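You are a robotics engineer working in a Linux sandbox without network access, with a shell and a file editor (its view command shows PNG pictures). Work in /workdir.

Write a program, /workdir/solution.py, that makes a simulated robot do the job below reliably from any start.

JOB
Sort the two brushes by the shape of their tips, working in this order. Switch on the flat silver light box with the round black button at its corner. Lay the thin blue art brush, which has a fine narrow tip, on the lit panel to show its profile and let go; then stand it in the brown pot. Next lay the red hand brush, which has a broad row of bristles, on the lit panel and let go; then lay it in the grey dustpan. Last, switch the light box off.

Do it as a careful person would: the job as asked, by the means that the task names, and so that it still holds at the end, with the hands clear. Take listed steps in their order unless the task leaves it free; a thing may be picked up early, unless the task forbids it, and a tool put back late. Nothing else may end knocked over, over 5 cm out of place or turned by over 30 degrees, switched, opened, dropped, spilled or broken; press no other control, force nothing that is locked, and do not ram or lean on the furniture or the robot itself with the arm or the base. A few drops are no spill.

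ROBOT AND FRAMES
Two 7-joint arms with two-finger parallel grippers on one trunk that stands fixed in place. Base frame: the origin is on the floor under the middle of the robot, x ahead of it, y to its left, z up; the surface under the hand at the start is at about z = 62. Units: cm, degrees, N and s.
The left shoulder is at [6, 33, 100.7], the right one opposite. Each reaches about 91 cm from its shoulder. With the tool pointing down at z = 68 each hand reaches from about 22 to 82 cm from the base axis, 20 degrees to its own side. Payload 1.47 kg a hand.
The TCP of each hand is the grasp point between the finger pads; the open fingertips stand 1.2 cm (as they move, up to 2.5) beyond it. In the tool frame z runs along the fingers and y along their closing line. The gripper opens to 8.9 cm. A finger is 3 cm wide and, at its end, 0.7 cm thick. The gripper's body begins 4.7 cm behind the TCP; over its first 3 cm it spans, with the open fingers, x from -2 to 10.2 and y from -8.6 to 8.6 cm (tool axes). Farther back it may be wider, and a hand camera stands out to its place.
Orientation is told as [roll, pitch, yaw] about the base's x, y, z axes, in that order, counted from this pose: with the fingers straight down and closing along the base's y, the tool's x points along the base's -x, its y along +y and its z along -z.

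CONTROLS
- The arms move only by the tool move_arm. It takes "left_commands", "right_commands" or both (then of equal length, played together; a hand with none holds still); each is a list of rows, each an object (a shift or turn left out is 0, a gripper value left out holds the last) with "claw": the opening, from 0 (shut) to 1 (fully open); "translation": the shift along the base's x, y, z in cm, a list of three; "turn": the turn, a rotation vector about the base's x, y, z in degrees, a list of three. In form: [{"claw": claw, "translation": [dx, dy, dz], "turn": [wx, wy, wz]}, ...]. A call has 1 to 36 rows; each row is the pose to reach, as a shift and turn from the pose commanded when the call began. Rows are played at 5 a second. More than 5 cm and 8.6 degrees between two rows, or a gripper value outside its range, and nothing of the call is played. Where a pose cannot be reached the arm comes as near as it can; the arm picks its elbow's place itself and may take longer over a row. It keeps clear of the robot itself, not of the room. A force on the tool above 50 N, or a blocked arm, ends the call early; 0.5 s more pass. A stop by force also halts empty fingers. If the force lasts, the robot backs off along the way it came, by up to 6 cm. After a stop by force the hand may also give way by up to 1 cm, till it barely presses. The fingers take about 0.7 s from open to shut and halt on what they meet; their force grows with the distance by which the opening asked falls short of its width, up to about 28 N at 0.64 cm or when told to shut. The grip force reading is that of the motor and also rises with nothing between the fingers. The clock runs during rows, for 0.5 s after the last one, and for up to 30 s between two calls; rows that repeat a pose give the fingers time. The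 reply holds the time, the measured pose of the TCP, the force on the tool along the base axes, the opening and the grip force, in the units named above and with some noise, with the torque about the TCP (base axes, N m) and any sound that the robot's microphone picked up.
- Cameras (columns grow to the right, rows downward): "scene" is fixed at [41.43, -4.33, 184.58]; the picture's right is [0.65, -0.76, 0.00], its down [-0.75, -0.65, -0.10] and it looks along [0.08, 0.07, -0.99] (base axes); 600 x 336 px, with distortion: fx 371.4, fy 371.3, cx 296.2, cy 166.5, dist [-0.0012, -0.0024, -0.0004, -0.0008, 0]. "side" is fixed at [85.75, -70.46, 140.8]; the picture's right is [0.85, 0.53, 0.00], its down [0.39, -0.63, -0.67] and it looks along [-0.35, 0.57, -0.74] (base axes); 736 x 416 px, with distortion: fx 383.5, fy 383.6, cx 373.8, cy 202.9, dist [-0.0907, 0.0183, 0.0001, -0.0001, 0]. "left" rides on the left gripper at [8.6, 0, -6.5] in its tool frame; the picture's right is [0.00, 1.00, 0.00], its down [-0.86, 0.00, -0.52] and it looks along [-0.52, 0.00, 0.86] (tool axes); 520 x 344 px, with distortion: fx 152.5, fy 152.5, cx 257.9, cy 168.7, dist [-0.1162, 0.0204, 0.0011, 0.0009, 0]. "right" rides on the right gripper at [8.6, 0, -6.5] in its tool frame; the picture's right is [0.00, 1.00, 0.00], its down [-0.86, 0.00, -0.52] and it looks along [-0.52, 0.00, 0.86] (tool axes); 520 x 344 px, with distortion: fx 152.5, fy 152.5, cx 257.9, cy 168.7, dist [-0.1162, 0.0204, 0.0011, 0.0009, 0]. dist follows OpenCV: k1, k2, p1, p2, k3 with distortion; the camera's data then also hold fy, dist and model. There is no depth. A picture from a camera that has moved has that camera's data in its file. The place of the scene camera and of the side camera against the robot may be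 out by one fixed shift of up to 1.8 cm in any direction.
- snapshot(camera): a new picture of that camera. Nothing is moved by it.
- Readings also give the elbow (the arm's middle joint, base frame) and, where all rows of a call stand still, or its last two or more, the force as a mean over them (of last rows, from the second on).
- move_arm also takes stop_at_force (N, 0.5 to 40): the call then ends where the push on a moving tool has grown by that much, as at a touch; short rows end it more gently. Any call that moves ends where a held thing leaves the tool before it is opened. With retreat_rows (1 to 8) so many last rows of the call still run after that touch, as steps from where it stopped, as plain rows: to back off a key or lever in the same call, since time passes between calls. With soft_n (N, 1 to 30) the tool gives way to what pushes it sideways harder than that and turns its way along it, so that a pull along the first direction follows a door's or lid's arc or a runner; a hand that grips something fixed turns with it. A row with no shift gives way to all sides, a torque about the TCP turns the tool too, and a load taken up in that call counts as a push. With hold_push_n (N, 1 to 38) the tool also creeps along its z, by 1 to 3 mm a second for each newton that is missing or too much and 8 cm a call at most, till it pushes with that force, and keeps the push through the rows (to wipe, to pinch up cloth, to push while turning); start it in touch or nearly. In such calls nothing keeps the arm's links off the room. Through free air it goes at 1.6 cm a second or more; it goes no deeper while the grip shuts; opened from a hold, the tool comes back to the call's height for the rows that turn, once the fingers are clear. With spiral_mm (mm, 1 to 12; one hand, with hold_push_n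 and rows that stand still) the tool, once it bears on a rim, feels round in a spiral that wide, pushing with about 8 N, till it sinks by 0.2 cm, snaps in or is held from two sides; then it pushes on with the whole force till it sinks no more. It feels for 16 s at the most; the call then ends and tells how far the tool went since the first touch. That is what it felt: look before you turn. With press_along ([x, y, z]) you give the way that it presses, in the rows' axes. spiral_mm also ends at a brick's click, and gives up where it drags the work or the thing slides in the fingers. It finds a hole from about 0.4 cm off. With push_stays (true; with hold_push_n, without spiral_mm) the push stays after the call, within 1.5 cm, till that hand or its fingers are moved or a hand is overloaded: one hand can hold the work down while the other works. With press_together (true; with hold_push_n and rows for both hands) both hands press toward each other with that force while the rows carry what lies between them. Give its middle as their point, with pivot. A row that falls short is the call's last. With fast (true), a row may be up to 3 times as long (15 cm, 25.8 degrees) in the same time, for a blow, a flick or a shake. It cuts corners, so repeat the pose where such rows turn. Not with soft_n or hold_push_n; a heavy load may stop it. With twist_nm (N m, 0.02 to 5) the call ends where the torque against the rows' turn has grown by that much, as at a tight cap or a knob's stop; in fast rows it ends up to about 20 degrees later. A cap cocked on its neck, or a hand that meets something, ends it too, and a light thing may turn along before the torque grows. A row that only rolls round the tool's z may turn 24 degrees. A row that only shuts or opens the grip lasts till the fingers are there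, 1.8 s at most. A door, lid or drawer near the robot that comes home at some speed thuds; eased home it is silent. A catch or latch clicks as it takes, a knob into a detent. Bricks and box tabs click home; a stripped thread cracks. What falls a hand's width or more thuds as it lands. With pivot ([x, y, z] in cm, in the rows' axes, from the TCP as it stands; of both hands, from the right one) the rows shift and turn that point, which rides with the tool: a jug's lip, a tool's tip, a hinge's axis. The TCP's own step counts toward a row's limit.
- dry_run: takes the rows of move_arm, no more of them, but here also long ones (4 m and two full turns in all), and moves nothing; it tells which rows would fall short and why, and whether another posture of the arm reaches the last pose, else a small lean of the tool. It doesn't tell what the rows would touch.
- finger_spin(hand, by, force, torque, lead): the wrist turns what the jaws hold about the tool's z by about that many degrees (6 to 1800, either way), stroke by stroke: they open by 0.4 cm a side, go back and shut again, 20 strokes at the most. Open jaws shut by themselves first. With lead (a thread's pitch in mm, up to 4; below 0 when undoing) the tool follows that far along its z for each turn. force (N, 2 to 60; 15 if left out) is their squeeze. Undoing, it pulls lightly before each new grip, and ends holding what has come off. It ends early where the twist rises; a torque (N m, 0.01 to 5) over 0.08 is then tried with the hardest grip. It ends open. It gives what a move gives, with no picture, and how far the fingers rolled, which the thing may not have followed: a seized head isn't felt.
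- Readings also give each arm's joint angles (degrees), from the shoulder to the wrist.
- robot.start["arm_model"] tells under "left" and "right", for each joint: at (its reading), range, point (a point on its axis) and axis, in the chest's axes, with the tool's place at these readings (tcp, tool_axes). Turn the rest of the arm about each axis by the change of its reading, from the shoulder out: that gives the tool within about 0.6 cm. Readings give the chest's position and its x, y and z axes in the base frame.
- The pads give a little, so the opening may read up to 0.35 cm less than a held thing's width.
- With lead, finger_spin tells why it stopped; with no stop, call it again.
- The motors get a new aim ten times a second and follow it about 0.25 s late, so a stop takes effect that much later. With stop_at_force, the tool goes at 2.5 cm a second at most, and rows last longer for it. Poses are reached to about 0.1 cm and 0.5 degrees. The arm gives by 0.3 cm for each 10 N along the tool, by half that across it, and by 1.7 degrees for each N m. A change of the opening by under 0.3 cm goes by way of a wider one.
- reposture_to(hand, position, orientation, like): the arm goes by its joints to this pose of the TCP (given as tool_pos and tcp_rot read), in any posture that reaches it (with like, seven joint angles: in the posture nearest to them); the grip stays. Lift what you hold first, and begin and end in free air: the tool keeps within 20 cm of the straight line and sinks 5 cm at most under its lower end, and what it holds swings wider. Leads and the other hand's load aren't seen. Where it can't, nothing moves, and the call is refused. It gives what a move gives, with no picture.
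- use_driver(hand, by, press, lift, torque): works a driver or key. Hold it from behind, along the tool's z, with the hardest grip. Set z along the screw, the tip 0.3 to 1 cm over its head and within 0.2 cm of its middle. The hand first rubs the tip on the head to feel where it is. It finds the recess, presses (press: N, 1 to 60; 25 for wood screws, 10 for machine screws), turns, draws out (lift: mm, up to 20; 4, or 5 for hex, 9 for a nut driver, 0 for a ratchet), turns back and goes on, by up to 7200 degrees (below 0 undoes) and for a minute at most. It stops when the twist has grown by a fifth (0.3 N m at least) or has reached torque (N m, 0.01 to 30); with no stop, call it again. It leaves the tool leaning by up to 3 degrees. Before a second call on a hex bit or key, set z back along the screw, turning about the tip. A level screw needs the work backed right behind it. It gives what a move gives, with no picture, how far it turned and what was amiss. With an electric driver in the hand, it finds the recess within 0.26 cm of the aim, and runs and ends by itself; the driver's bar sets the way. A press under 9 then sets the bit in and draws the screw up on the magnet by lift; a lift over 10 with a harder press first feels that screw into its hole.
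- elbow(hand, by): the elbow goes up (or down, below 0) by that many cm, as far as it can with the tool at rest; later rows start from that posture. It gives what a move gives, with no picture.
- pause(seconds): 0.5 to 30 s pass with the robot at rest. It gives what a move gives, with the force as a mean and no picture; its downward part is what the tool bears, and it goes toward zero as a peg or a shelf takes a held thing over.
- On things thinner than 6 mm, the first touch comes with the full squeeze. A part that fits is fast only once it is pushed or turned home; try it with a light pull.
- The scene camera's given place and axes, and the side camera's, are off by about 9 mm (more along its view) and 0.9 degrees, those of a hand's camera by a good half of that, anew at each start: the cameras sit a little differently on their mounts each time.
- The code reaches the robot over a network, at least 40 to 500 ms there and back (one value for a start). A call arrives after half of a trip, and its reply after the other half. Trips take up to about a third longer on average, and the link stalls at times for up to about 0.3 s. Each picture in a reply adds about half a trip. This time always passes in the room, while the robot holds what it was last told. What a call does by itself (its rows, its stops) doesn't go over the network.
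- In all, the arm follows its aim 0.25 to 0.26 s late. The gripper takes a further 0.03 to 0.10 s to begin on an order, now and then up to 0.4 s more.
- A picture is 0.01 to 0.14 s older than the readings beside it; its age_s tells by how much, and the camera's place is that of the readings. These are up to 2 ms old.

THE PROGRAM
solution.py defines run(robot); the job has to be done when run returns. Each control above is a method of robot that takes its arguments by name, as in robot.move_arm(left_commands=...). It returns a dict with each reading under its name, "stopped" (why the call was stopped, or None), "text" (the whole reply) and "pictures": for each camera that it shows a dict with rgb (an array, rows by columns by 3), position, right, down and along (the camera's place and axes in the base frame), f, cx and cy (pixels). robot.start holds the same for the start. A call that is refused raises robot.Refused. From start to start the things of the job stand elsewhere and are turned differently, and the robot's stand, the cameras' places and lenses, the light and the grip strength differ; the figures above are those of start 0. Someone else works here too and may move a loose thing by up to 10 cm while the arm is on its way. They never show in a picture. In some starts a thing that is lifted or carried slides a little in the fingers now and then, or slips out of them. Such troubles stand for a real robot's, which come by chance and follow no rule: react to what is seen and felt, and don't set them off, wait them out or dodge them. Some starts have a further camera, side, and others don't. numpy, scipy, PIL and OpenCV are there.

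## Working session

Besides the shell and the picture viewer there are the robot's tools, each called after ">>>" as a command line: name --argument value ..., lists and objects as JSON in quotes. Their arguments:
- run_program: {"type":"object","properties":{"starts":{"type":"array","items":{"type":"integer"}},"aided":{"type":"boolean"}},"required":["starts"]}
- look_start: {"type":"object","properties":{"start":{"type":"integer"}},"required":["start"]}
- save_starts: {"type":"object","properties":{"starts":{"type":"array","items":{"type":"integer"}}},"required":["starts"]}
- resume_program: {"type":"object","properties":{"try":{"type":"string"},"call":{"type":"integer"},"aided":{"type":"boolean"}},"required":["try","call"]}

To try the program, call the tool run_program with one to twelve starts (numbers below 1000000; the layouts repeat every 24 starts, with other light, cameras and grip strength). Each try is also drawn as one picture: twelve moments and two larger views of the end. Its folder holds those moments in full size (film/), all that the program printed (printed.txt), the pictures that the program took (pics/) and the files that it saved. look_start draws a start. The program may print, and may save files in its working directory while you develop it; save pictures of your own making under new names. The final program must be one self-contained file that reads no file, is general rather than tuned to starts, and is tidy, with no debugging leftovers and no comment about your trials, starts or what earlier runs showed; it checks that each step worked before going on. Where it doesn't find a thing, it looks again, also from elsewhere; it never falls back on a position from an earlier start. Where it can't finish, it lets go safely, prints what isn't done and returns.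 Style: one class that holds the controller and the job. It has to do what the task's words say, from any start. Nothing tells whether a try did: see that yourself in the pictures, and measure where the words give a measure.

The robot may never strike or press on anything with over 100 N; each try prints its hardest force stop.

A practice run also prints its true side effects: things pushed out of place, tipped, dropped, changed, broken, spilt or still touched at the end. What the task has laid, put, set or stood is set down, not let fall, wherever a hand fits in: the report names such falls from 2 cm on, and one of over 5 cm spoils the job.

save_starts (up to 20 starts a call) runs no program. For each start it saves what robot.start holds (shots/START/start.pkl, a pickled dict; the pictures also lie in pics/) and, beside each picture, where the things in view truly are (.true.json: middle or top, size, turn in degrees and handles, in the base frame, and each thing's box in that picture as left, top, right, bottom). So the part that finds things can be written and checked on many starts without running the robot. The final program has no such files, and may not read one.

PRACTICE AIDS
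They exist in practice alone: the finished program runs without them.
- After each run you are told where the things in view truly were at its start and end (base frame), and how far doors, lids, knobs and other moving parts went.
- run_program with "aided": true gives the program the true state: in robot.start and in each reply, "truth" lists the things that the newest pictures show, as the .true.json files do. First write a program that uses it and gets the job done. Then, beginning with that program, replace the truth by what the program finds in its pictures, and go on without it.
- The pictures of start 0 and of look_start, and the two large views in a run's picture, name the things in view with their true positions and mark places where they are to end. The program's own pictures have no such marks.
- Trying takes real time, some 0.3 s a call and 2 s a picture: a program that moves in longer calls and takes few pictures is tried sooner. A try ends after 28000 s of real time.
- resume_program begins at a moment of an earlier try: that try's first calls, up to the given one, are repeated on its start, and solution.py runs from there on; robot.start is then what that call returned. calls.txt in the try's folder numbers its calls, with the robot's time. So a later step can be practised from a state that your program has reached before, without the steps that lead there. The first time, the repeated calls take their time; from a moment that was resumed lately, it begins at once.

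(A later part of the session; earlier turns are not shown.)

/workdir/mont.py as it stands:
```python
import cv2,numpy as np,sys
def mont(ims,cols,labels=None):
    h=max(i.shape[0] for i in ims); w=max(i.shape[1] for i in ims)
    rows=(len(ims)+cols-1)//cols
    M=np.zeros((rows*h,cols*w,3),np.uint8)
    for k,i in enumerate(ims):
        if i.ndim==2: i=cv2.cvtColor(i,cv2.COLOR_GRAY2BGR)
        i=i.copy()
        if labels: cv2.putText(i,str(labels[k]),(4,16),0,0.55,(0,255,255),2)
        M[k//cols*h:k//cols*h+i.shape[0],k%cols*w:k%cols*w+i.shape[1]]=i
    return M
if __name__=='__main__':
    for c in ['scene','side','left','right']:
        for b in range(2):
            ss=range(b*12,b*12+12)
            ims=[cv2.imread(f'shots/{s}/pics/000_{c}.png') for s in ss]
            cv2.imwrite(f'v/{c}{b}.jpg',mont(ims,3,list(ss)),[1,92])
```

View /workdir/v/scene0.jpg

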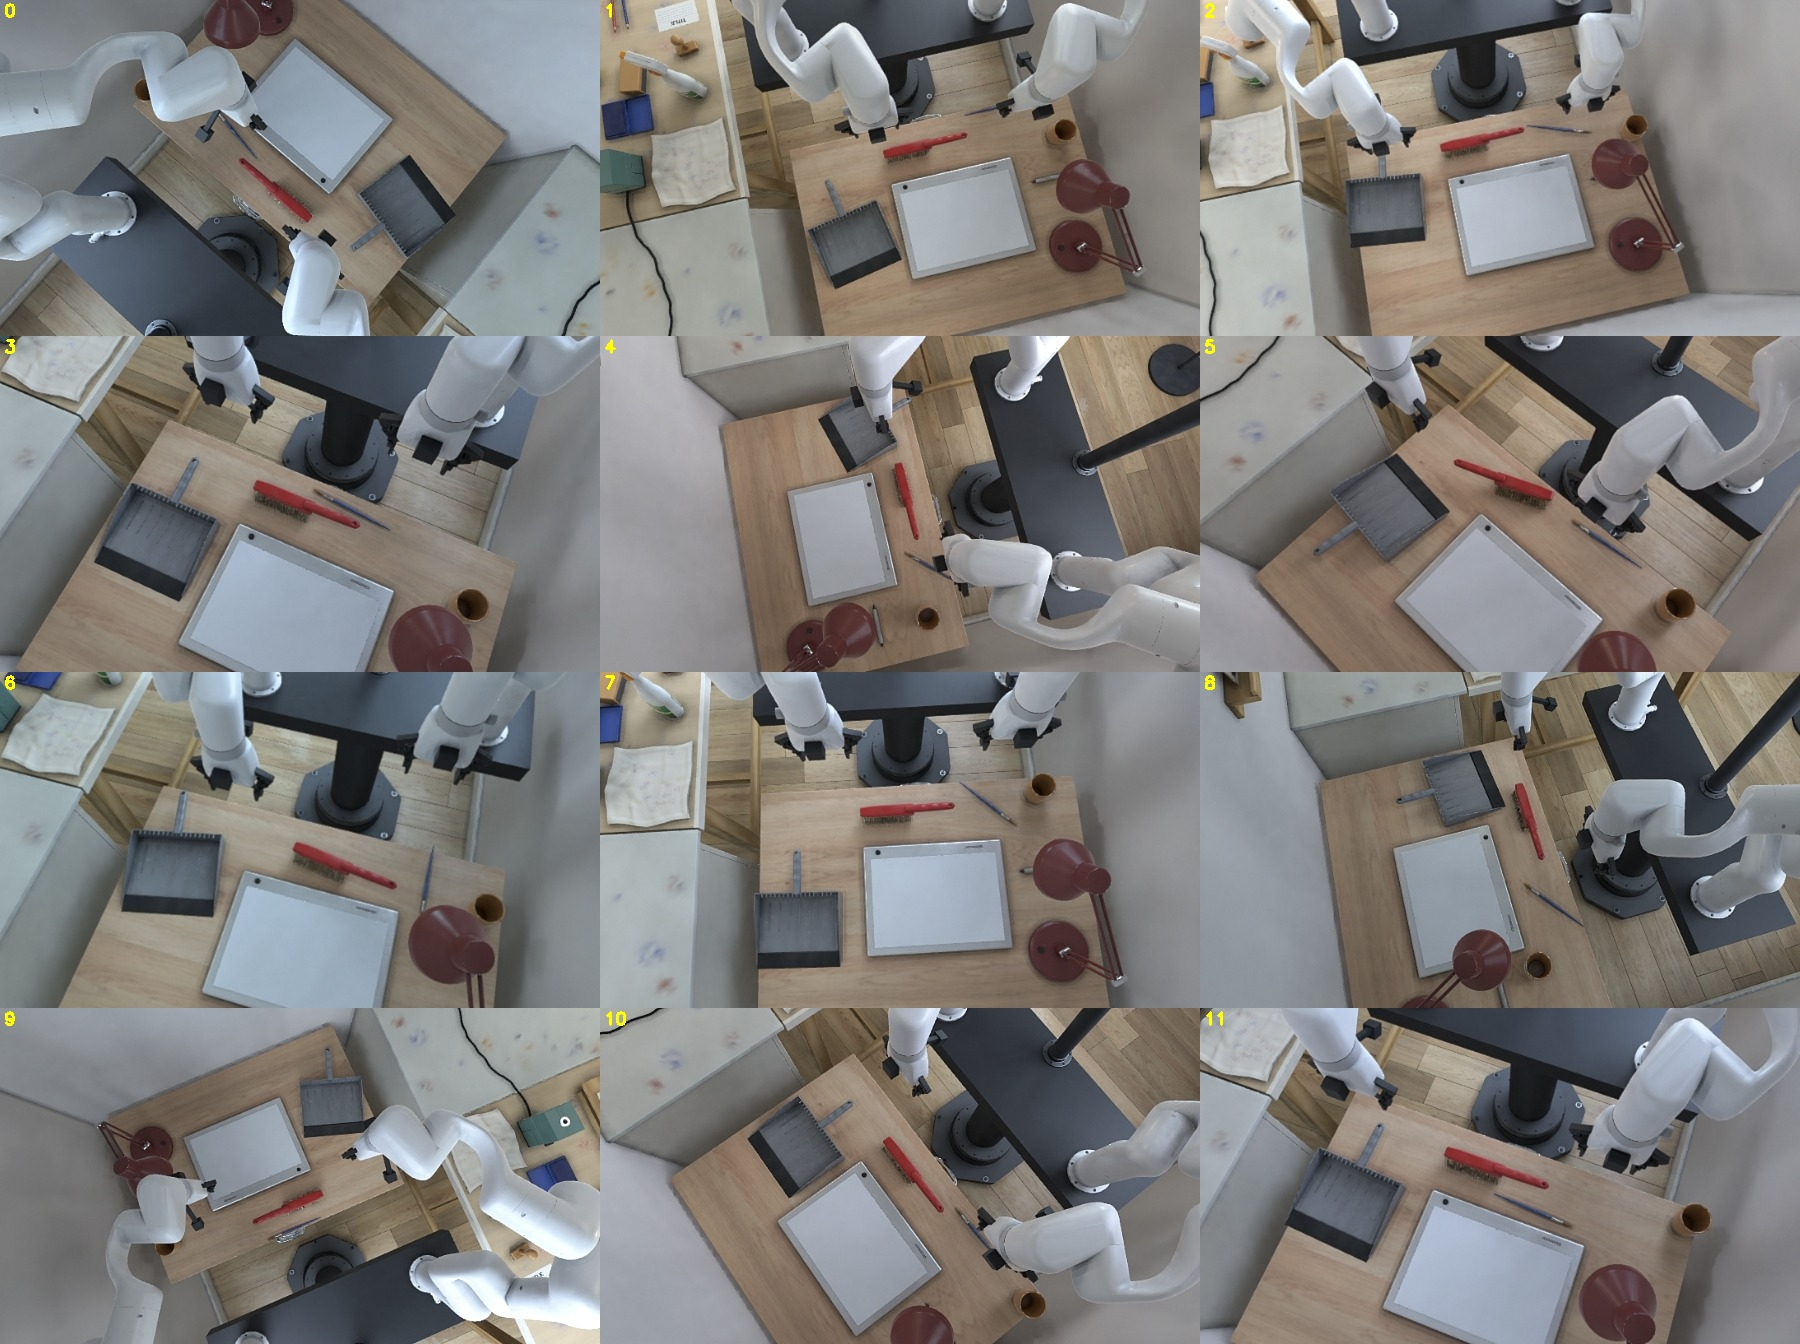

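View /workdir/v/scene1.jpg

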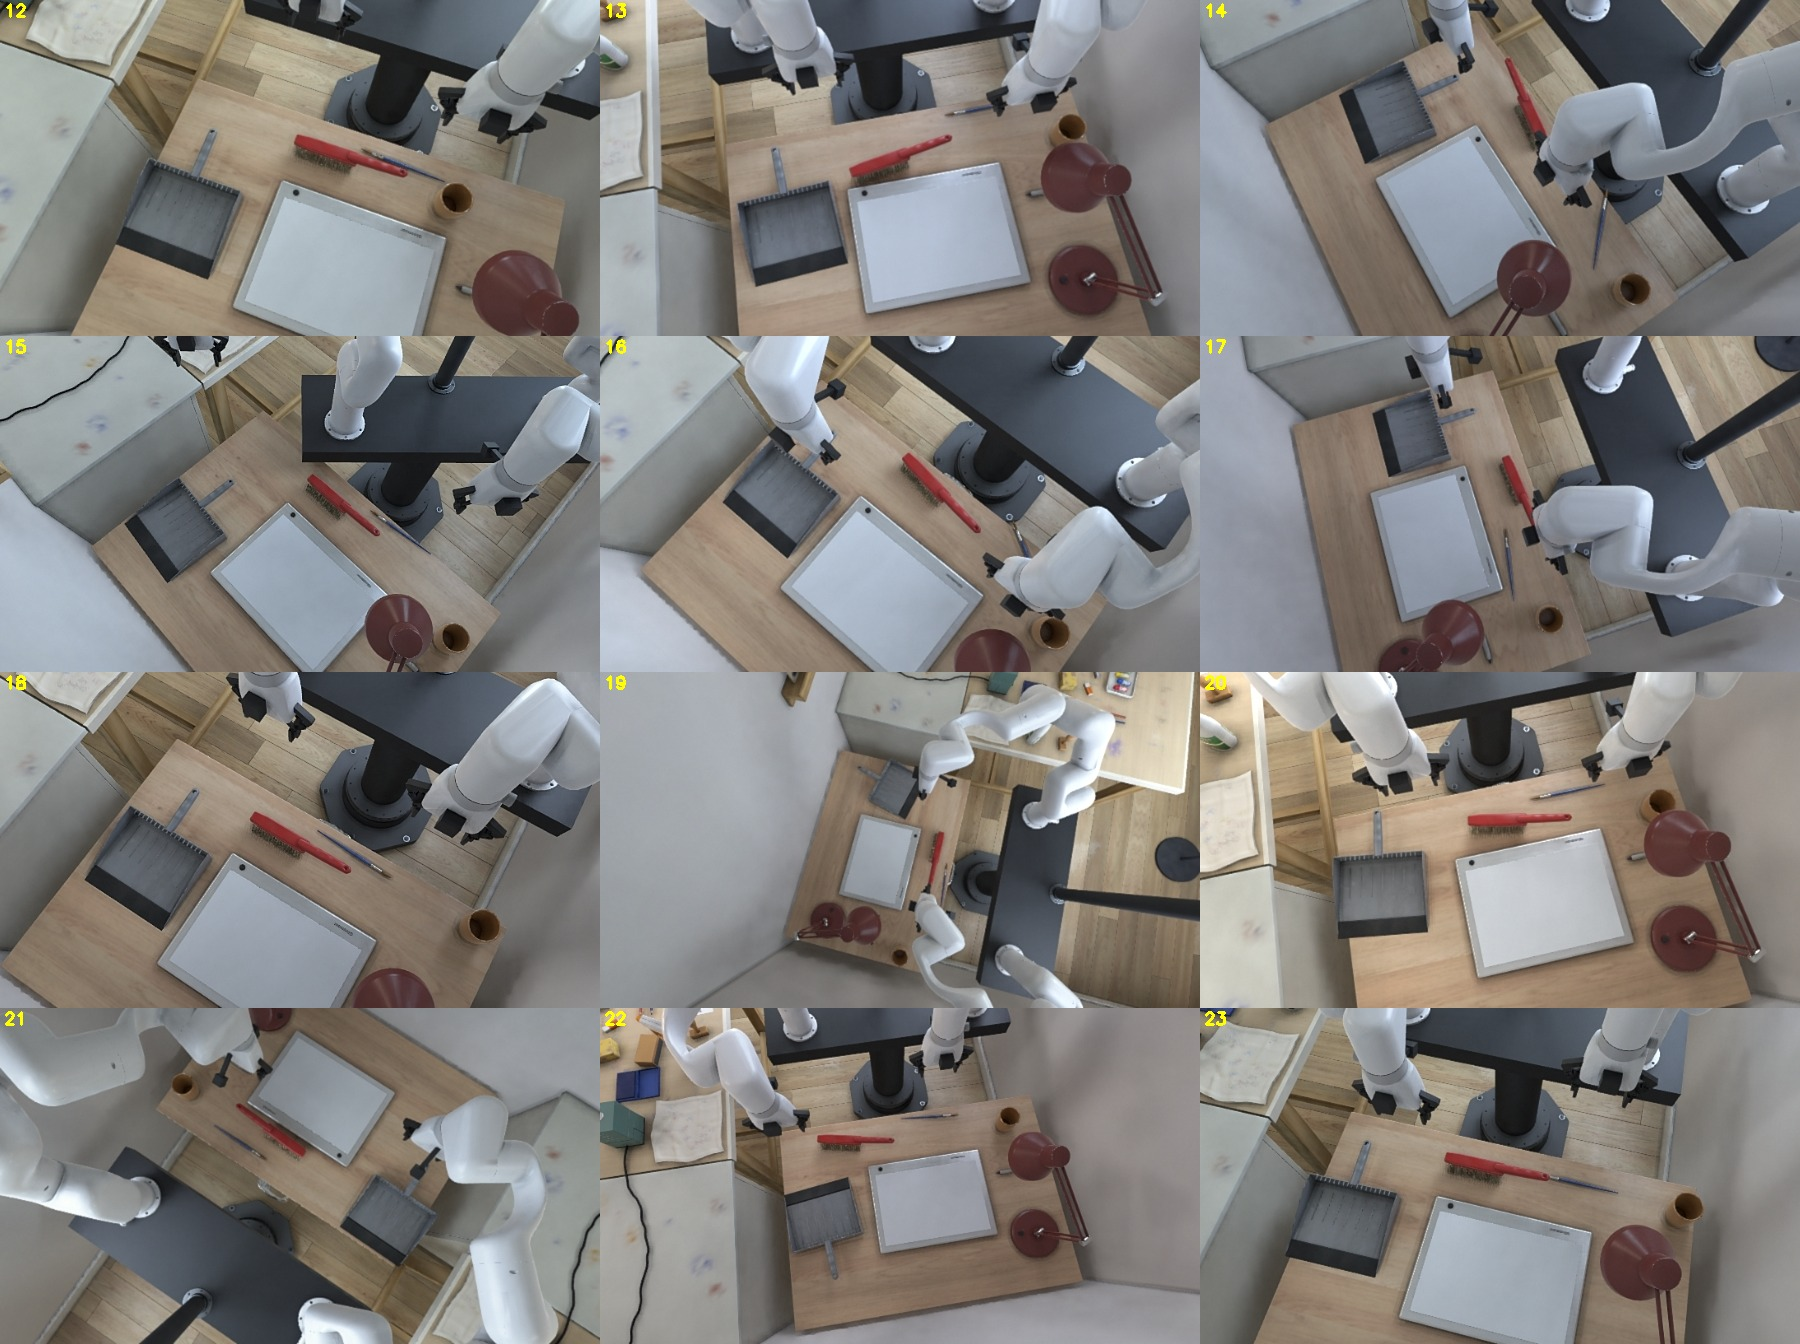

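View /workdir/v/side0.jpg

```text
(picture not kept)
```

View /workdir/v/left0.jpg

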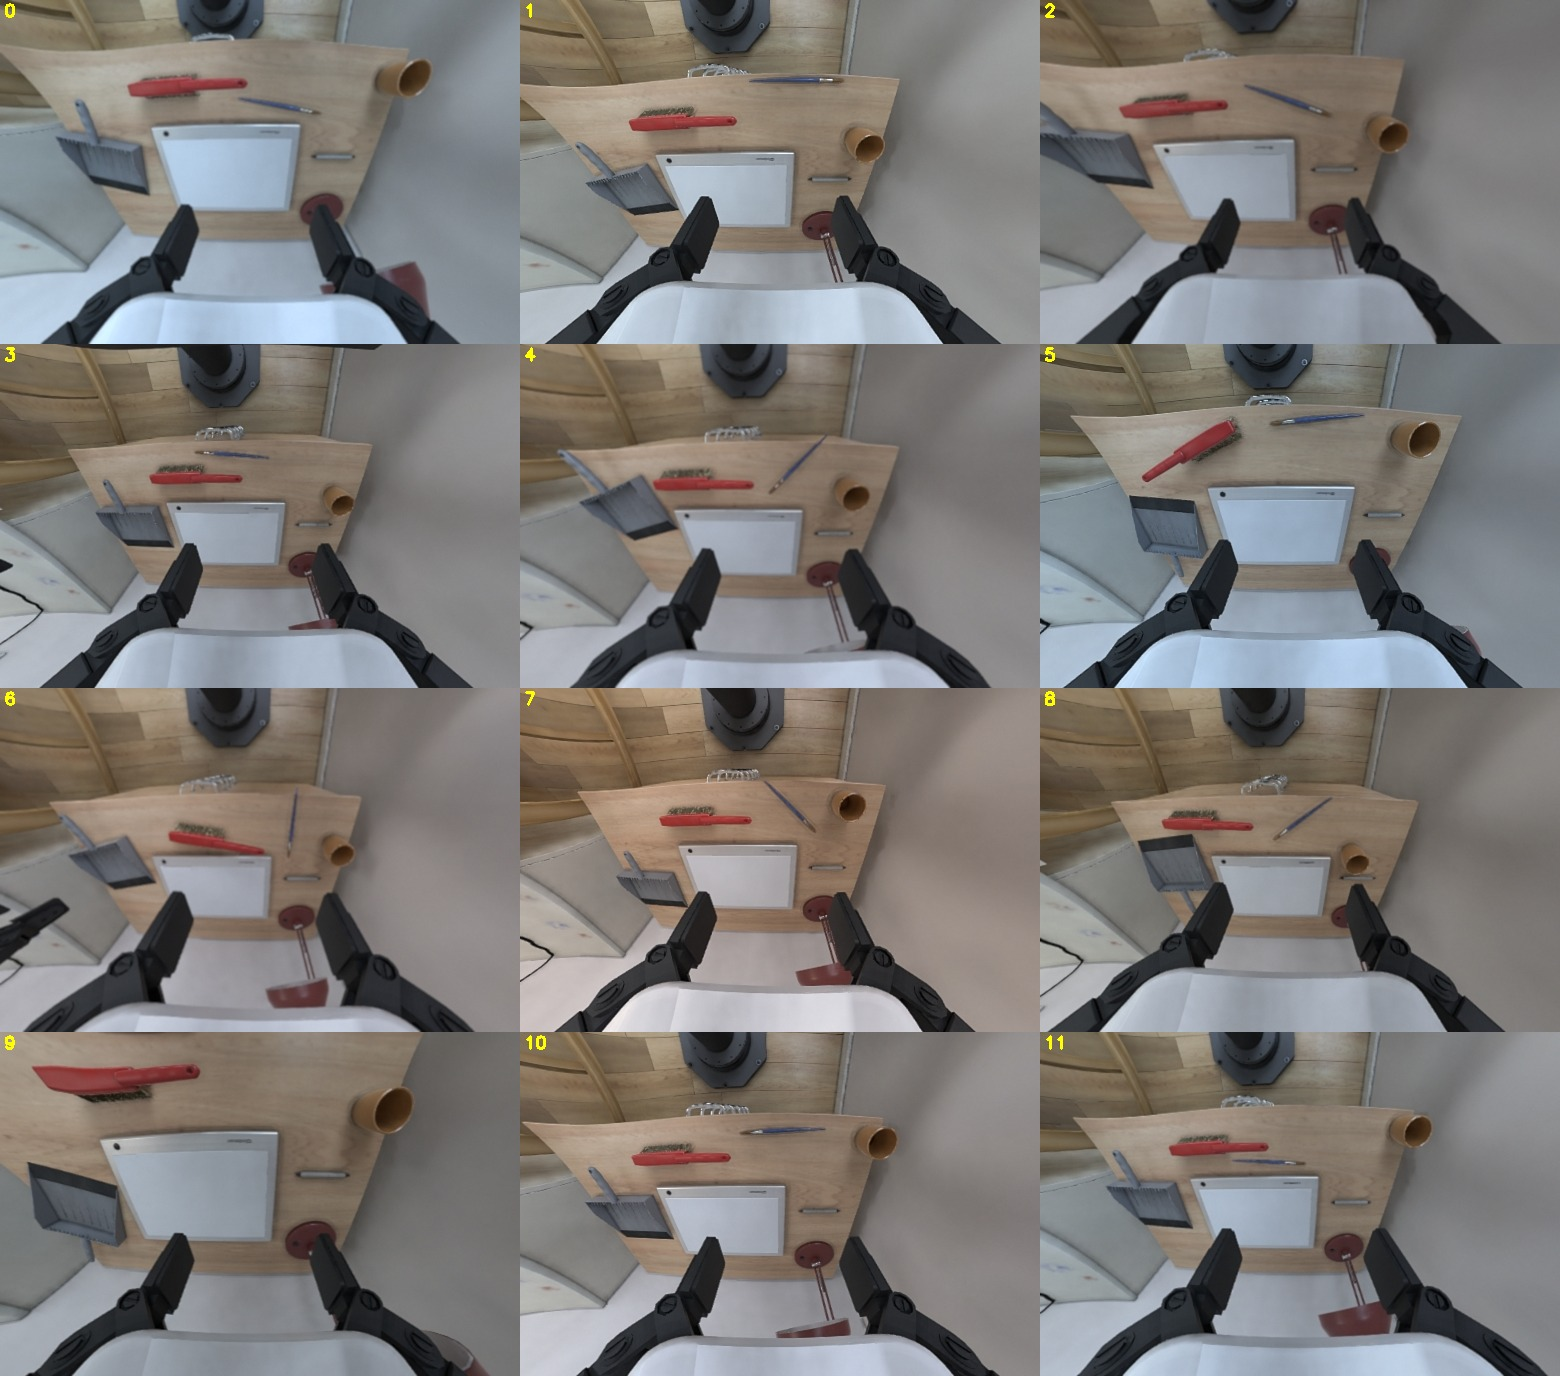

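```bash
cd /workdir && cat > probe_base.py <<'E'
import time, pickle
import numpy as np
from scipy.spatial.transform import Rotation as Rot
R0=np.diag([-1.,1,-1])
def tool(yaw,tilt=0,roll=0):
    return Rot.from_euler('xyz',[roll,-tilt,yaw],degrees=True).as_matrix()@R0
class P:
    def __init__(s,robot):
        s.r=robot; s.last=robot.start; s.T={}; s.upd(robot.start); s.n=0
    def upd(s,rep):
        s.last=rep
        for t in rep.get('truth',[]) if isinstance(rep.get('truth',[]),list) else rep['truth']['things']: s.T[t['name']]=t
    def pose(s,h):
        return np.array(s.last[h+'_tool_pos']),Rot.from_euler('xyz',s.last[h+'_tcp_rot'],degrees=True).as_matrix()@R0
    def rows(s,h,p,R,claw=None,step=3.5,deg=7.5):
        p0,Ra=s.pose(h)
        if R is None: R=Ra
        w=Rot.from_matrix(R@Ra.T).as_rotvec(degrees=True); d=np.array(p)-p0
        n=int(max(1,np.ceil(np.linalg.norm(d)/step),np.ceil(np.linalg.norm(w)/deg)))
        rows=[{'translation':(d*k/n).tolist(),'turn':(w*k/n).tolist()} for k in range(1,n+1)]
        if claw is not None:
            for r in rows: r['claw']=claw
        return rows
    def go(s,h,p,R=None,claw=None,step=3.5,show=False,**k):
        t=time.time()
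        rep=s.r.move_arm(**{h+'_commands':s.rows(h,p,R,claw,step)},**k); s.upd(rep)
        print('go',h,np.round(p,1),'->',rep[h+'_tool_pos'],rep[h+'_tcp_rot'],'F',rep[h+'_ft_force'],'w',rep[h+'_width'],'q',rep[h+'_joint angles'],'el',rep[h+'_elbow'],'stop',rep['stopped'],'pics',list(rep.get('pictures',{})),'t',rep['time_s'],'real %.1f'%(time.time()-t))
        if show: print(rep['text'])
        return rep
    def snap(s,c):
        t=time.time(); rep=s.r.snapshot(camera=c); print('snap',c,list(rep),'real %.1f'%(time.time()-t)); return rep
E
cat probe_base.py > solution.py; cat >> solution.py <<'E'
def run(robot):
    s=P(robot)
    print(type(robot.start['truth']), [a for a in dir(robot) if not a.startswith('_')])
    b=np.array(s.T['light box power button']['centre'])
    r=robot.dry_run(right_commands=[{'translation':[20,0,-20]},{'translation':[60,0,-20]}]); print(r)
    r=robot.dry_run(right_commands=[{'translation':[10,0,-10]},{'translation':[10,0,-10],'turn':[0,0,90]}]); print(r)
    s.go('right',b+[0,0,12],tool(0),claw=1,show=True)
    s.snap('right')
    s.go('right',b+[0,0,6],tool(0),claw=0)
    s.go('right',b+[0,0,-1],tool(0),step=1,stop_at_force=5,show=True)
    r=robot.pause(seconds=0.5); print(r['text']); s.upd(r)
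    s.go('right',b+[0,0,12],tool(0),claw=1,show=True)
    print(s.T['light box power button'])
    s.snap('scene'); s.snap('right'); s.snap('left')
E
```

```text
(no output)
```

>>> run_program --starts '[0]' --aided true

```text
start 0: the program ran to its end; ended at 11 s after 11 calls; force stops 0; side effects: none; picture: runs/003_start0/film.png
truly, at the start (base frame, cm): light box power button middle [53.0, -6.5, 64.2], slid to -0.0 (shut 0.0, open 0.2); art brush middle [46.4, 25.3, 62.5], turned 81.0 degrees; light box top top [67.9, 10.0, 64.2], turned -90.0 degrees; brush water pot middle [38.5, 52.8, 66.2], turned -123.0 degrees; hand brush middle [41.0, 3.1, 65.9], turned -90.0 degrees; dustpan middle [58.5, -30.3, 65.2], turned -13.0 degrees; light box middle [67.0, 10.0, 63.1], turned -90.0 degrees; paper blending stump middle [61.0, 43.0, 62.7], turned -90.0 degrees
truly, at the end (base frame, cm): light box power button middle [53.0, -6.5, 64.2], slid to -0.0 (shut 0.0, open 0.2); art brush middle [46.4, 25.3, 62.5], turned 81.0 degrees; light box top top [67.9, 10.0, 64.2], turned -90.0 degrees; brush water pot middle [38.5, 52.8, 66.2], turned -123.0 degrees; hand brush middle [41.0, 3.1, 65.9], turned -90.0 degrees; dustpan middle [58.5, -30.3, 65.2], turned -13.0 degrees; light box middle [67.0, 10.0, 63.1], turned -90.0 degrees; top plan chest drawer middle [60.5, 7.0, 53.2], slid to 0.0 (shut 0.0, open 61.3); second plan chest drawer middle [60.5, 7.0, 43.1], slid to 0.0 (shut 0.0, open 61.3); paper blending stump middle [61.0, 43.0, 62.7], turned -90.0 degrees
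truly, parts that move: light box power button slides from 0 (shut) to 2 (open) mm: -0 at the start, -0 to 1.5 on the way, -0 at the end; top plan chest drawer slides from 0 (shut) to 613 (open) mm: 0 at the start, 0 to 0 on the way, 0 at the end; second plan chest drawer slides from 0 (shut) to 613 (open) mm: 0 at the start, 0 to 0 on the way, 0 at the end; third plan chest drawer slides from 0 (shut) to 613 (open) mm: 0 at the start, 0 to 0 on the way, 0 at the end
 [40.9, 44.3, -11.2, 109.4, 17.2, 27.7, -162.5]
right_elbow: [24.75, -18.11, 118.16]
right joints allow a turn about the tool's z of: [360.0, -60.0]
chest position: [-0.01, -0.01, 100.72]
chest axes: [[1.0, 0.0, 0.0001], [0.0, 1.0, 0.0], [-0.0001, 0.0, 1.0]]
heard: click
stopped in row 5 (right hand): the force on the tool changed by as much as was asked; the commanded pose now lies on the row's line, as far along as the tool got
time_s: 8.5
left_tool_pos: [49.88, 19.07, 97.55]
left_tcp_rot: [0.0, 0.0, 0.0]
left_ft_force: [-0.6, 0.5, -0.5]
left_mean force: [0.05, 0.03, 0.02]
left_torque: [0.02, 0.01, 0.03]
left_width: 8.87
left_grip_force: 0.1
left_joint angles: [106.2, -19.8, -81.0, 117.0, -21.2, 67.7, -145.9]
left_elbow: [13.72, 40.34, 128.61]
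right_tool_pos: [53.0, -6.5, 66.64]
right_tcp_rot: [0.2, -0.1, 0.0]
right_ft_force: [0.5, 1.1, 1.0]
right_mean force: [0.21, -0.14, 1.91]
right_torque: [-0.01, -0.02, 0.02]
right_width: 0.01
right_grip_force: 21.6
right_joint angles: [40.9, 44.2, -11.2, 109.5, 17.2, 27.7, -162.4]
right_elbow: [24.75, -18.11, 118.16]
chest position: [0.0, -0.01, 100.72]
chest axes: [[1.0, 0.0, 0.0], [0.0, 1.0, 0.0], [0.0, 0.0, 1.0]]
go right [53.  -6.5 76.2] -> [52.86, -6.46, 76.07] [-0.1, 0.2, 0.0] F [0.2, 0.0, 0.4] w 8.93 q [42.7, 31.4, -13.9, 111.9, 11.7, 38.3, -158.4] el [21.4, -20.71, 123.13] stop None pics [] t 10.1 real 2.4
time_s: 10.1
left_tool_pos: [49.88, 19.07, 97.55]
left_tcp_rot: [0.0, 0.0, 0.0]
left_ft_force: [0.4, -0.5, 0.2]
left_torque: [-0.03, 0.02, -0.03]
left_width: 8.87
left_grip_force: 0.1
left_joint angles: [106.2, -19.8, -81.0, 117.0, -21.2, 67.7, -145.9]
left_elbow: [13.72, 40.34, 128.61]
right_tool_pos: [52.86, -6.46, 76.07]
right_tcp_rot: [-0.1, 0.2, 0.0]
right_ft_force: [0.2, 0.0, 0.4]
right_torque: [-0.01, -0.02, 0.02]
right_width: 8.93
right_grip_force: 0.0
right_joint angles: [42.7, 31.4, -13.9, 111.9, 11.7, 38.3, -158.4]
right_elbow: [21.4, -20.71, 123.13]
right joints allow a turn about the tool's z of: [360.0, -60.0]
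chest position: [0.0, -0.01, 100.72]
chest axes: [[1.0, 0.0, 0.0], [0.0, 1.0, 0.0], [0.0, 0.0, 1.0]]
{'name': 'light box power button', 'centre': [53.0, -6.5, 64.2], 'handles': [[53.0, -6.5, 64.4]], 'moves': 'slides', 'axis': [0.0, 0.0, -1.0], 'now': -0.0, 'shut_open': [0.0, 0.2]}
snap scene ['stopped', 'text', 'taken', 'truth', 'pictures'] real 1.5
snap right ['stopped', 'text', 'taken', 'truth', 'pictures'] real 1.2
snap left ['stopped', 'text', 'taken', 'truth', 'pictures'] real 1.3
```

```bash
cd /workdir && ls -R runs/003_start0 | head -50; head -c 7000 runs/003_start0/printed.txt | cut -c1-1500 | grep -v '^left_'; cat runs/003_start0/calls.txt | cut -c1-200
```

```text
runs/003_start0:
calls.txt
film
film.png
pics
printed.txt
solution.py

runs/003_start0/film:
00_0s.png
01_0s.png
02_7s.png
03_7s.png
04_7s.png
05_7s.png
06_10s.png
07_10s.png
08_10s.png
09_10s.png
10_11s.png
11_11s.png

runs/003_start0/pics:
000_left.json
000_left.png
000_right.json
000_right.png
000_scene.json
000_scene.png
000_side.json
000_side.png
004_right.json
004_right.png
010_scene.json
010_scene.png
011_right.json
011_right.png
012_left.json
012_left.png
<class 'list'> ['Refused', 'start']
{'stopped': None, 'text': 'right hand would fall short: row 2 (row 2: the arm is stretched; short by 20.4 cm and 0.0 degrees; no clear posture reaches the last pose from here)', 'right hand would fall short': 'row 2 (row 2: the arm is stretched; short by 20.4 cm and 0.0 degrees; no clear posture reaches the last pose from here)', 'truth': [{'name': 'light box power button', 'centre': [53.0, -6.5, 64.2], 'handles': [[53.0, -6.5, 64.4]], 'moves': 'slides', 'axis': [0.0, 0.0, -1.0], 'now': -0.0, 'shut_open': [0.0, 0.2]}, {'name': 'art brush', 'centre': [46.4, 25.3, 62.5], 'size': [22.5, 0.9, 1.0], 'yaw': 81.0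, 'tilt': 0, 'foot_top_z': [62.0, 63.0]}, {'name': 'light box top', 'top': [67.9, 10.0, 64.2], 'size': [37.0, 25.2], 'yaw': -90.0}, {'name': 'brush water pot', 'centre': [38.5, 52.8, 66.2], 'size': [7.6, 7.4, 8.5], 'yaw': -123.0, 'tilt': 0, 'foot_top_z': [62.0, 70.5]}, {'name': 'hand brush', 'centre': [41.0, 3.1, 65.9], 'size': [28.4, 3.6, 7.8], 'yaw': -90.0, 'tilt': 0, 'foot_top_z': [62.0, 69.8], 'handles': [[41.0, 11.5, 68.3]]}, {'name': 'dustpan', 'centre': [58.5, -30.3, 65.2], 'size': [34.3, 24.5, 6.4], 'yaw': -13.0, 'tilt': 0, 'foot_top_z': [62.0, 68.4], 'handles': [[46.9, -27.6, 66.9]]}, {'name': 'light box', 'centre': [67.0, 10.0, 63.1], 'size': [42.0, 32.0, 2.2], 'yaw': -90.0, 'tilt': 0, 'foot_top_z': [62.0, 64.2]}, {'name': 'paper blending stump', 'centre': [61.0, 43.0, 62.7], 'size': [14.5, 1.4, 1.4], 'yaw': -90.0, 'tilt': 0, 'foot_top_z': [62.0, 63.4]}], 'pictures
{'stopped': None, 'text': 'right hand would fall short: row 2 (row 2: joint 7 at its end (1 is at the shoulder); short by 0.0 cm and 19.0 degrees; another posture of the arm reaches the last pose)', 'right hand would fall short': 'row 2 (row 2: joint 7 at its end (1 is at the shoulder); short by 0.0 cm and 19.0 degrees; another posture of the arm reaches the last pose)', 'truth': [{'name': 'light box power button', 'centre': [53.0, -6.5, 64.2], 'handles': [[53.0, -6.5, 64.4]], 'moves': 'slides', 'axis': [0.0, 0.0, -1.0], 'now': -0.0, 'shut_open': [0.0, 0.2]}, {'name': 'art brush', 'centre': [46.4, 25.3, 62.5], 'size': [22.5, 0.9, 1.0], 'yaw': 81.0, 'tilt': 0, 'foot_top_z': [62.0, 63.0]}, {'name': 'light box top', 'top': [67.9, 10.0, 64.2], 'size': [37.0, 25.2], 'yaw': -90.0}, {'name': 'brush water pot', 'centre': [38.5, 52.8, 66.2], 'size': [7.6, 7.4, 8.5], 'yaw': -123.0, 'tilt': 0, 'foot_top_z': [62.0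, 70.5]}, {'name': 'hand brush', 'centre': [41.0, 3.1, 65.9], 'size': [28.4, 3.6, 7.8], 'yaw': -90.0, 'tilt': 0, 'foot_top_z': [62.0, 69.8], 'handles': [[41.0, 11.5, 68.3]]}, {'name': 'dustpan', 'centre': [58.5, -30.3, 65.2], 'size': [34.3, 24.5, 6.4], 'yaw': -13.0, 'tilt': 0, 'foot_top_z': [62.0, 68.4], 'handles': [[46.9, -27.6, 66.9]]}, {'name': 'light box', 'centre': [67.0, 10.0, 63.1], 'size': [42.0, 32.0, 2.2], 'yaw': -90.0, 'tilt': 0, 'foot_top_z': [62.0, 64.2]}, {'name': 'paper blending stump', 'centre': [61.0, 43.0, 62.7], 'size': [14.5, 1.4, 1.4], 'yaw': -90.0, 'tilt': 
go right [53.  -6.5 76.2] -> [53.02, -6.5, 76.47] [-0.1, 0.1, 0.0] F [-0.1, 0.8, 0.2] w 8.91 q [47.5, 31.8, -19.1, 111.6, 15.8, 39.3, -161.3] el [20.59, -19.68, 122.94] stop None pics [] t 2.6 real 3.3
time_s: 2.6
right_tool_pos: [53.02, -6.5, 76.47]
right_tcp_rot: [-0.1, 0.1, 0.0]
right_ft_force: [-0.1, 0.8, 0.2]
right_torque: [0.02, -0.02, 0.0]
right_width: 8.91
right_grip_force: 0.0
right_joint angles: [47.5, 31.8, -19.1, 111.6, 15.8, 39.3, -161.3]
right_elbow: [20.59, -19.68, 122.94]
right joints allow a turn about the tool's z of: [360.0, -60.0]
chest position: [0.0, -0.01, 100.72]
chest axes: [[1.0, 0.0, 0.0], [0.0, 1.0, 0.0], [0.0, 0.0, 1.0]]
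snap right ['stopped', 'text', 'taken', 'truth', 'pictures'] real 1.4
go right [53.  -6.5 70.2] -> [53.08, -6.55, 70.17] [0.2, -0.1, 0.0] F [0.7, -0.3, 0.1] w 0.01 q [45.6, 40.0, -16.5, 110.6, 20.3, 32.1, -164.5] el [22.73, -17.64, 119.89] stop None pics [] t 4.7 real 2.2
go right [53.  -6.5 63.2] -> [52.99, -6.5, 66.63] [0.2, -0.1, 0.0] F [0.2, -0.4, 1.9] w 0.01 q [40.9, 44.3, -11.2, 109.4, 17.2, 27.7, -162.5] el [24.75, -18.11, 118.16] stop stopped in row 5 (right hand): the force on the tool changed by as much as was asked; the commanded pose now lies on the row's line, as far along as the tool got pics [] t 7.2 real 3.9
time_s: 7.2
right_tool_pos: [52.99, -6.5, 66.63]
right_tcp_rot: [0.2, -0.1, 0.0]
right_ft_force: [0.2, -0.4, 1.9]
right_torque: [-0.01, 0.0, -0.04]
right_width: 0.01
right_grip_force: 21.9
right_joint angles: [40.9, 44.3, -11.2, 109.4, 17.2, 27.7, -162.5]
right_elbow: [24.75, -18.11, 118.16]
right joints allow a turn about the tool's z of: [360.0, -60.0]
chest position: [-0.01, -0.01, 100.72]
chest axes: [[1.0, 0.0, 0.0001], [0.0, 1.0, 0.0], [-0.0001, 0.0, 1.0]]
heard: click
stopped in row 5 (right hand): the force on the tool changed by as much as was asked; the commanded pose now lies on the row's line, as far along as the tool got
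time_s: 8.5
right_tool_pos: [53.0, -6.5, 66.64]
right_tcp_rot: [0.2, -0.1, 0.0]
right_ft_force: [0.5, 1.1, 1.0]
right_mean force: [0.21, -0.14, 1.91]
right_torque: [-0.01, -0.02, 0.02]
right_width: 0.01
right_grip_force: 21.6
right_joint angles: [40.9, 44.2, -11.2, 109.5, 17.2, 27.7, -162.4]
right_elbow: [24.75, -18.11, 118.16]
chest position: [0.0, -0.01, 100.72]
chest axes: [[1.0, 0.0, 0.0], [0.0, 1.0, 0.0], [0.0, 0.0, 1.0]]
go right [53.  -6.5 76.2] -> [52.86, -6.46, 76.07] [-0.1, 0.2, 0.0] F [0.2, 0.0, 0.4] w 8.93 q [42.7, 31.4, -13.9, 111.9, 11.7, 38.3, -158.4] el [21.4, -20.71, 123.13] stop None pics [] t 10.1 real 2.4
time_s: 10.1
right_tool_pos: [52.86, -6.46, 76.07]
right_tcp_rot: [-0.1, 0.2, 0.0]
right_ft_force: [0.2, 0.0, 0.4]
right_torque: [-0.01, -0.02, 0.02]
right_width: 8.93
right_grip_force: 0.0
right_joint angles: [4
1 0.2 s dry_run
2 0.4 s dry_run
3 2.6 s move_arm
4 2.9 s snapshot
5 4.7 s move_arm
6 7.2 s move_arm
7 8.5 s pause
8 10.1 s move_arm
9 10.3 s snapshot
10 10.7 s snapshot
11 11.2 s snapshot
```

View /workdir/runs/003_start0/film.png

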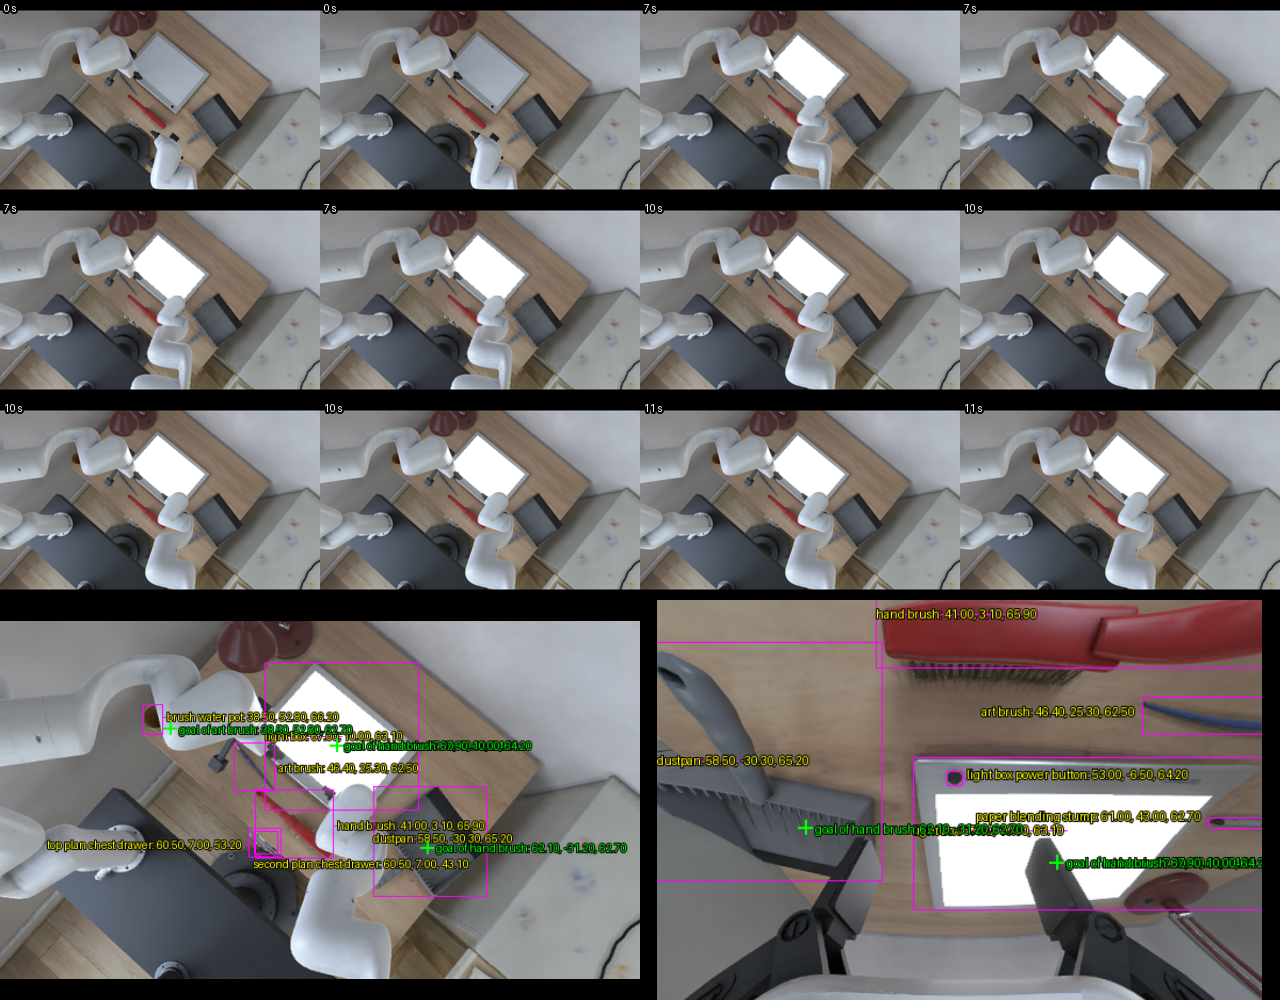

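```bash
cd /workdir && cat > vis.py <<'E'
import json,glob,pickle,cv2,numpy as np
from mont import mont
class Cam:
    def __init__(s,p):
        s.rgb=p['rgb']; s.c=np.array(p['position'],float)
        A=np.array([p['right'],p['down'],p['along']],float); u,_,vt=np.linalg.svd(A); s.A=u@vt
        s.f=np.array([p['f'],p.get('fy',p['f'])]); s.pp=np.array([p['cx'],p['cy']]); s.k=np.array(p.get('dist',[0]*5),float)
    def dist(s,x,y):
        k1,k2,p1,p2,k3=s.k; r2=x*x+y*y; g=1+r2*(k1+r2*(k2+r2*k3))
        return x*g+2*p1*x*y+p2*(r2+2*x*x), y*g+p1*(r2+2*y*y)+2*p2*x*y
    def proj(s,P):
        q=(np.asarray(P,float)-s.c)@s.A.T; z=np.maximum(q[...,2],1e-3)
        x,y=s.dist(q[...,0]/z,q[...,1]/z)
        return np.stack([x,y],-1)*s.f+s.pp
    def ray(s,uv):
        d=(np.asarray(uv,float)-s.pp)/s.f; x,y=d[...,0].copy(),d[...,1].copy()
        for _ in range(60):
            a,b=s.dist(x,y); x+=0.5*(d[...,0]-a); y+=0.5*(d[...,1]-b)
        r=np.stack([x,y,np.ones_like(x)],-1)@s.A
        return r/np.linalg.norm(r,axis=-1,keepdims=True)
    def on(s,uv,z):
        r=s.ray(uv); return s.c+r*((z-s.c[2])/r[...,2:])
    def rect(s,z,x0,x1,y0,y1,res):
        X,Y=np.meshgrid(np.arange(x1,x0,-res),np.arange(y1,y0,-res),indexing='ij')
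        uv=s.proj(np.stack([X,Y,np.full_like(X,z)],-1)).astype(np.float32)
        return cv2.remap(s.rgb,uv[...,0],uv[...,1],cv2.INTER_CUBIC)
def load(path):
    p=json.load(open(path[:-4]+'.json')); p['rgb']=cv2.imread(path)[...,::-1].copy(); return Cam(p)
def truth(s):
    T={}
    for f in glob.glob(f'shots/{s}/pics/*.true.json'):
        for t in json.load(open(f))['things']: T[t['name']]=t
    return T
def tri(cams,uvs):
    A=np.zeros((3,3));b=np.zeros(3)
    for c,uv in zip(cams,uvs):
        r=c.ray(np.array(uv,float)); M=np.eye(3)-np.outer(r,r); A+=M; b+=M@c.c
    return np.linalg.solve(A,b)
def rectdraw(c,T,z=62.5,x0=20,x1=105,y0=-65,y1=70,res=0.2):
    im=c.rect(z,x0,x1,y0,y1,res)[...,::-1].copy()
    for t in T.values():
        if 'centre' in t and t.get('size') and 'lamp' not in t['name']:
            a=np.radians(t['yaw']); u=np.array([np.cos(a),np.sin(a)]); v=np.array([-u[1],u[0]])
            P=np.array([np.array(t['centre'][:2])+i*u*t['size'][0]/2+j*v*t['size'][1]/2 for i,j in[(1,1),(1,-1),(-1,-1),(-1,1)]])
            cv2.polylines(im,[np.round(np.stack([(y1-P[:,1])/res,(x1-P[:,0])/res],1)).astype(np.int32)],True,(0,255,0),1)
    return im
E
python3 - <<'E'
from vis import *
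ims=[];L=[]
for s in [0,1,5]:
    for c in ['left','right','scene']:
        ims.append(rectdraw(load(f'shots/{s}/pics/000_{c}.png'),truth(s))); L.append(f'{s} {c}')
cv2.imwrite('v/a.jpg',mont(ims,3,L),[1,92])
import pickle
for s in range(24):
    st=pickle.load(open(f'/workdir/shots/{s}/start.pkl','rb'))
    for h in ['left','right']:
        p=st['pictures'][h]; print(s,h,(p['position']-st[h+'_tool_pos']).round(2),p['along'],p['f'],p['cx'],p['cy'],p['dist'],end=' | ') if s<5 else 0
    print() if s<5 else 0
E
```

```text
0 left [-8.59  0.03  6.39] [ 5.174e-01 -5.000e-04 -8.558e-01] 152.5 257.9 168.7 [-0.1162  0.0204  0.0011  0.0009  0.    ] | 0 right [-8.54  0.04  6.49] [ 5.172e-01 -5.000e-04 -8.559e-01] 152.5 257.9 168.7 [-0.1162  0.0204  0.0011  0.0009  0.    ] | 
1 left [-8.59 -0.02  6.41] [ 0.5184  0.0014 -0.8551] 152.5 257.9 168.7 [-0.1162  0.0204  0.0011  0.0009  0.    ] | 1 right [-8.59 -0.09  6.51] [ 0.5184  0.0012 -0.8551] 152.5 257.9 168.7 [-0.1162  0.0204  0.0011  0.0009  0.    ] | 
2 left [-8.61 -0.01  6.23] [ 0.5178  0.0009 -0.8554] 152.5 257.9 168.7 [-0.1162  0.0204  0.0011  0.0009  0.    ] | 2 right [-8.75  0.03  6.46] [ 5.187e-01  5.000e-04 -8.550e-01] 152.5 257.9 168.7 [-0.1162  0.0204  0.0011  0.0009  0.    ] | 
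3 left [-8.7   0.    6.37] [ 5.171e-01  6.000e-04 -8.559e-01] 152.5 257.9 168.7 [-0.1162  0.0204  0.0011  0.0009  0.    ] | 3 right [-8.75  0.09  6.48] [ 5.17e-01  2.00e-04 -8.56e-01] 152.5 257.9 168.7 [-0.1162  0.0204  0.0011  0.0009  0.    ] | 
4 left [-8.66 -0.04  6.42] [ 5.167e-01 -2.000e-04 -8.561e-01] 152.5 257.9 168.7 [-0.1162  0.0204  0.0011  0.0009  0.    ] | 4 right [-8.7  -0.02  6.5 ] [ 5.166e-01 -3.000e-04 -8.562e-01] 152.5 257.9 168.7 [-0.1162  0.0204  0.0011  0.0009  0.    ] | 
```

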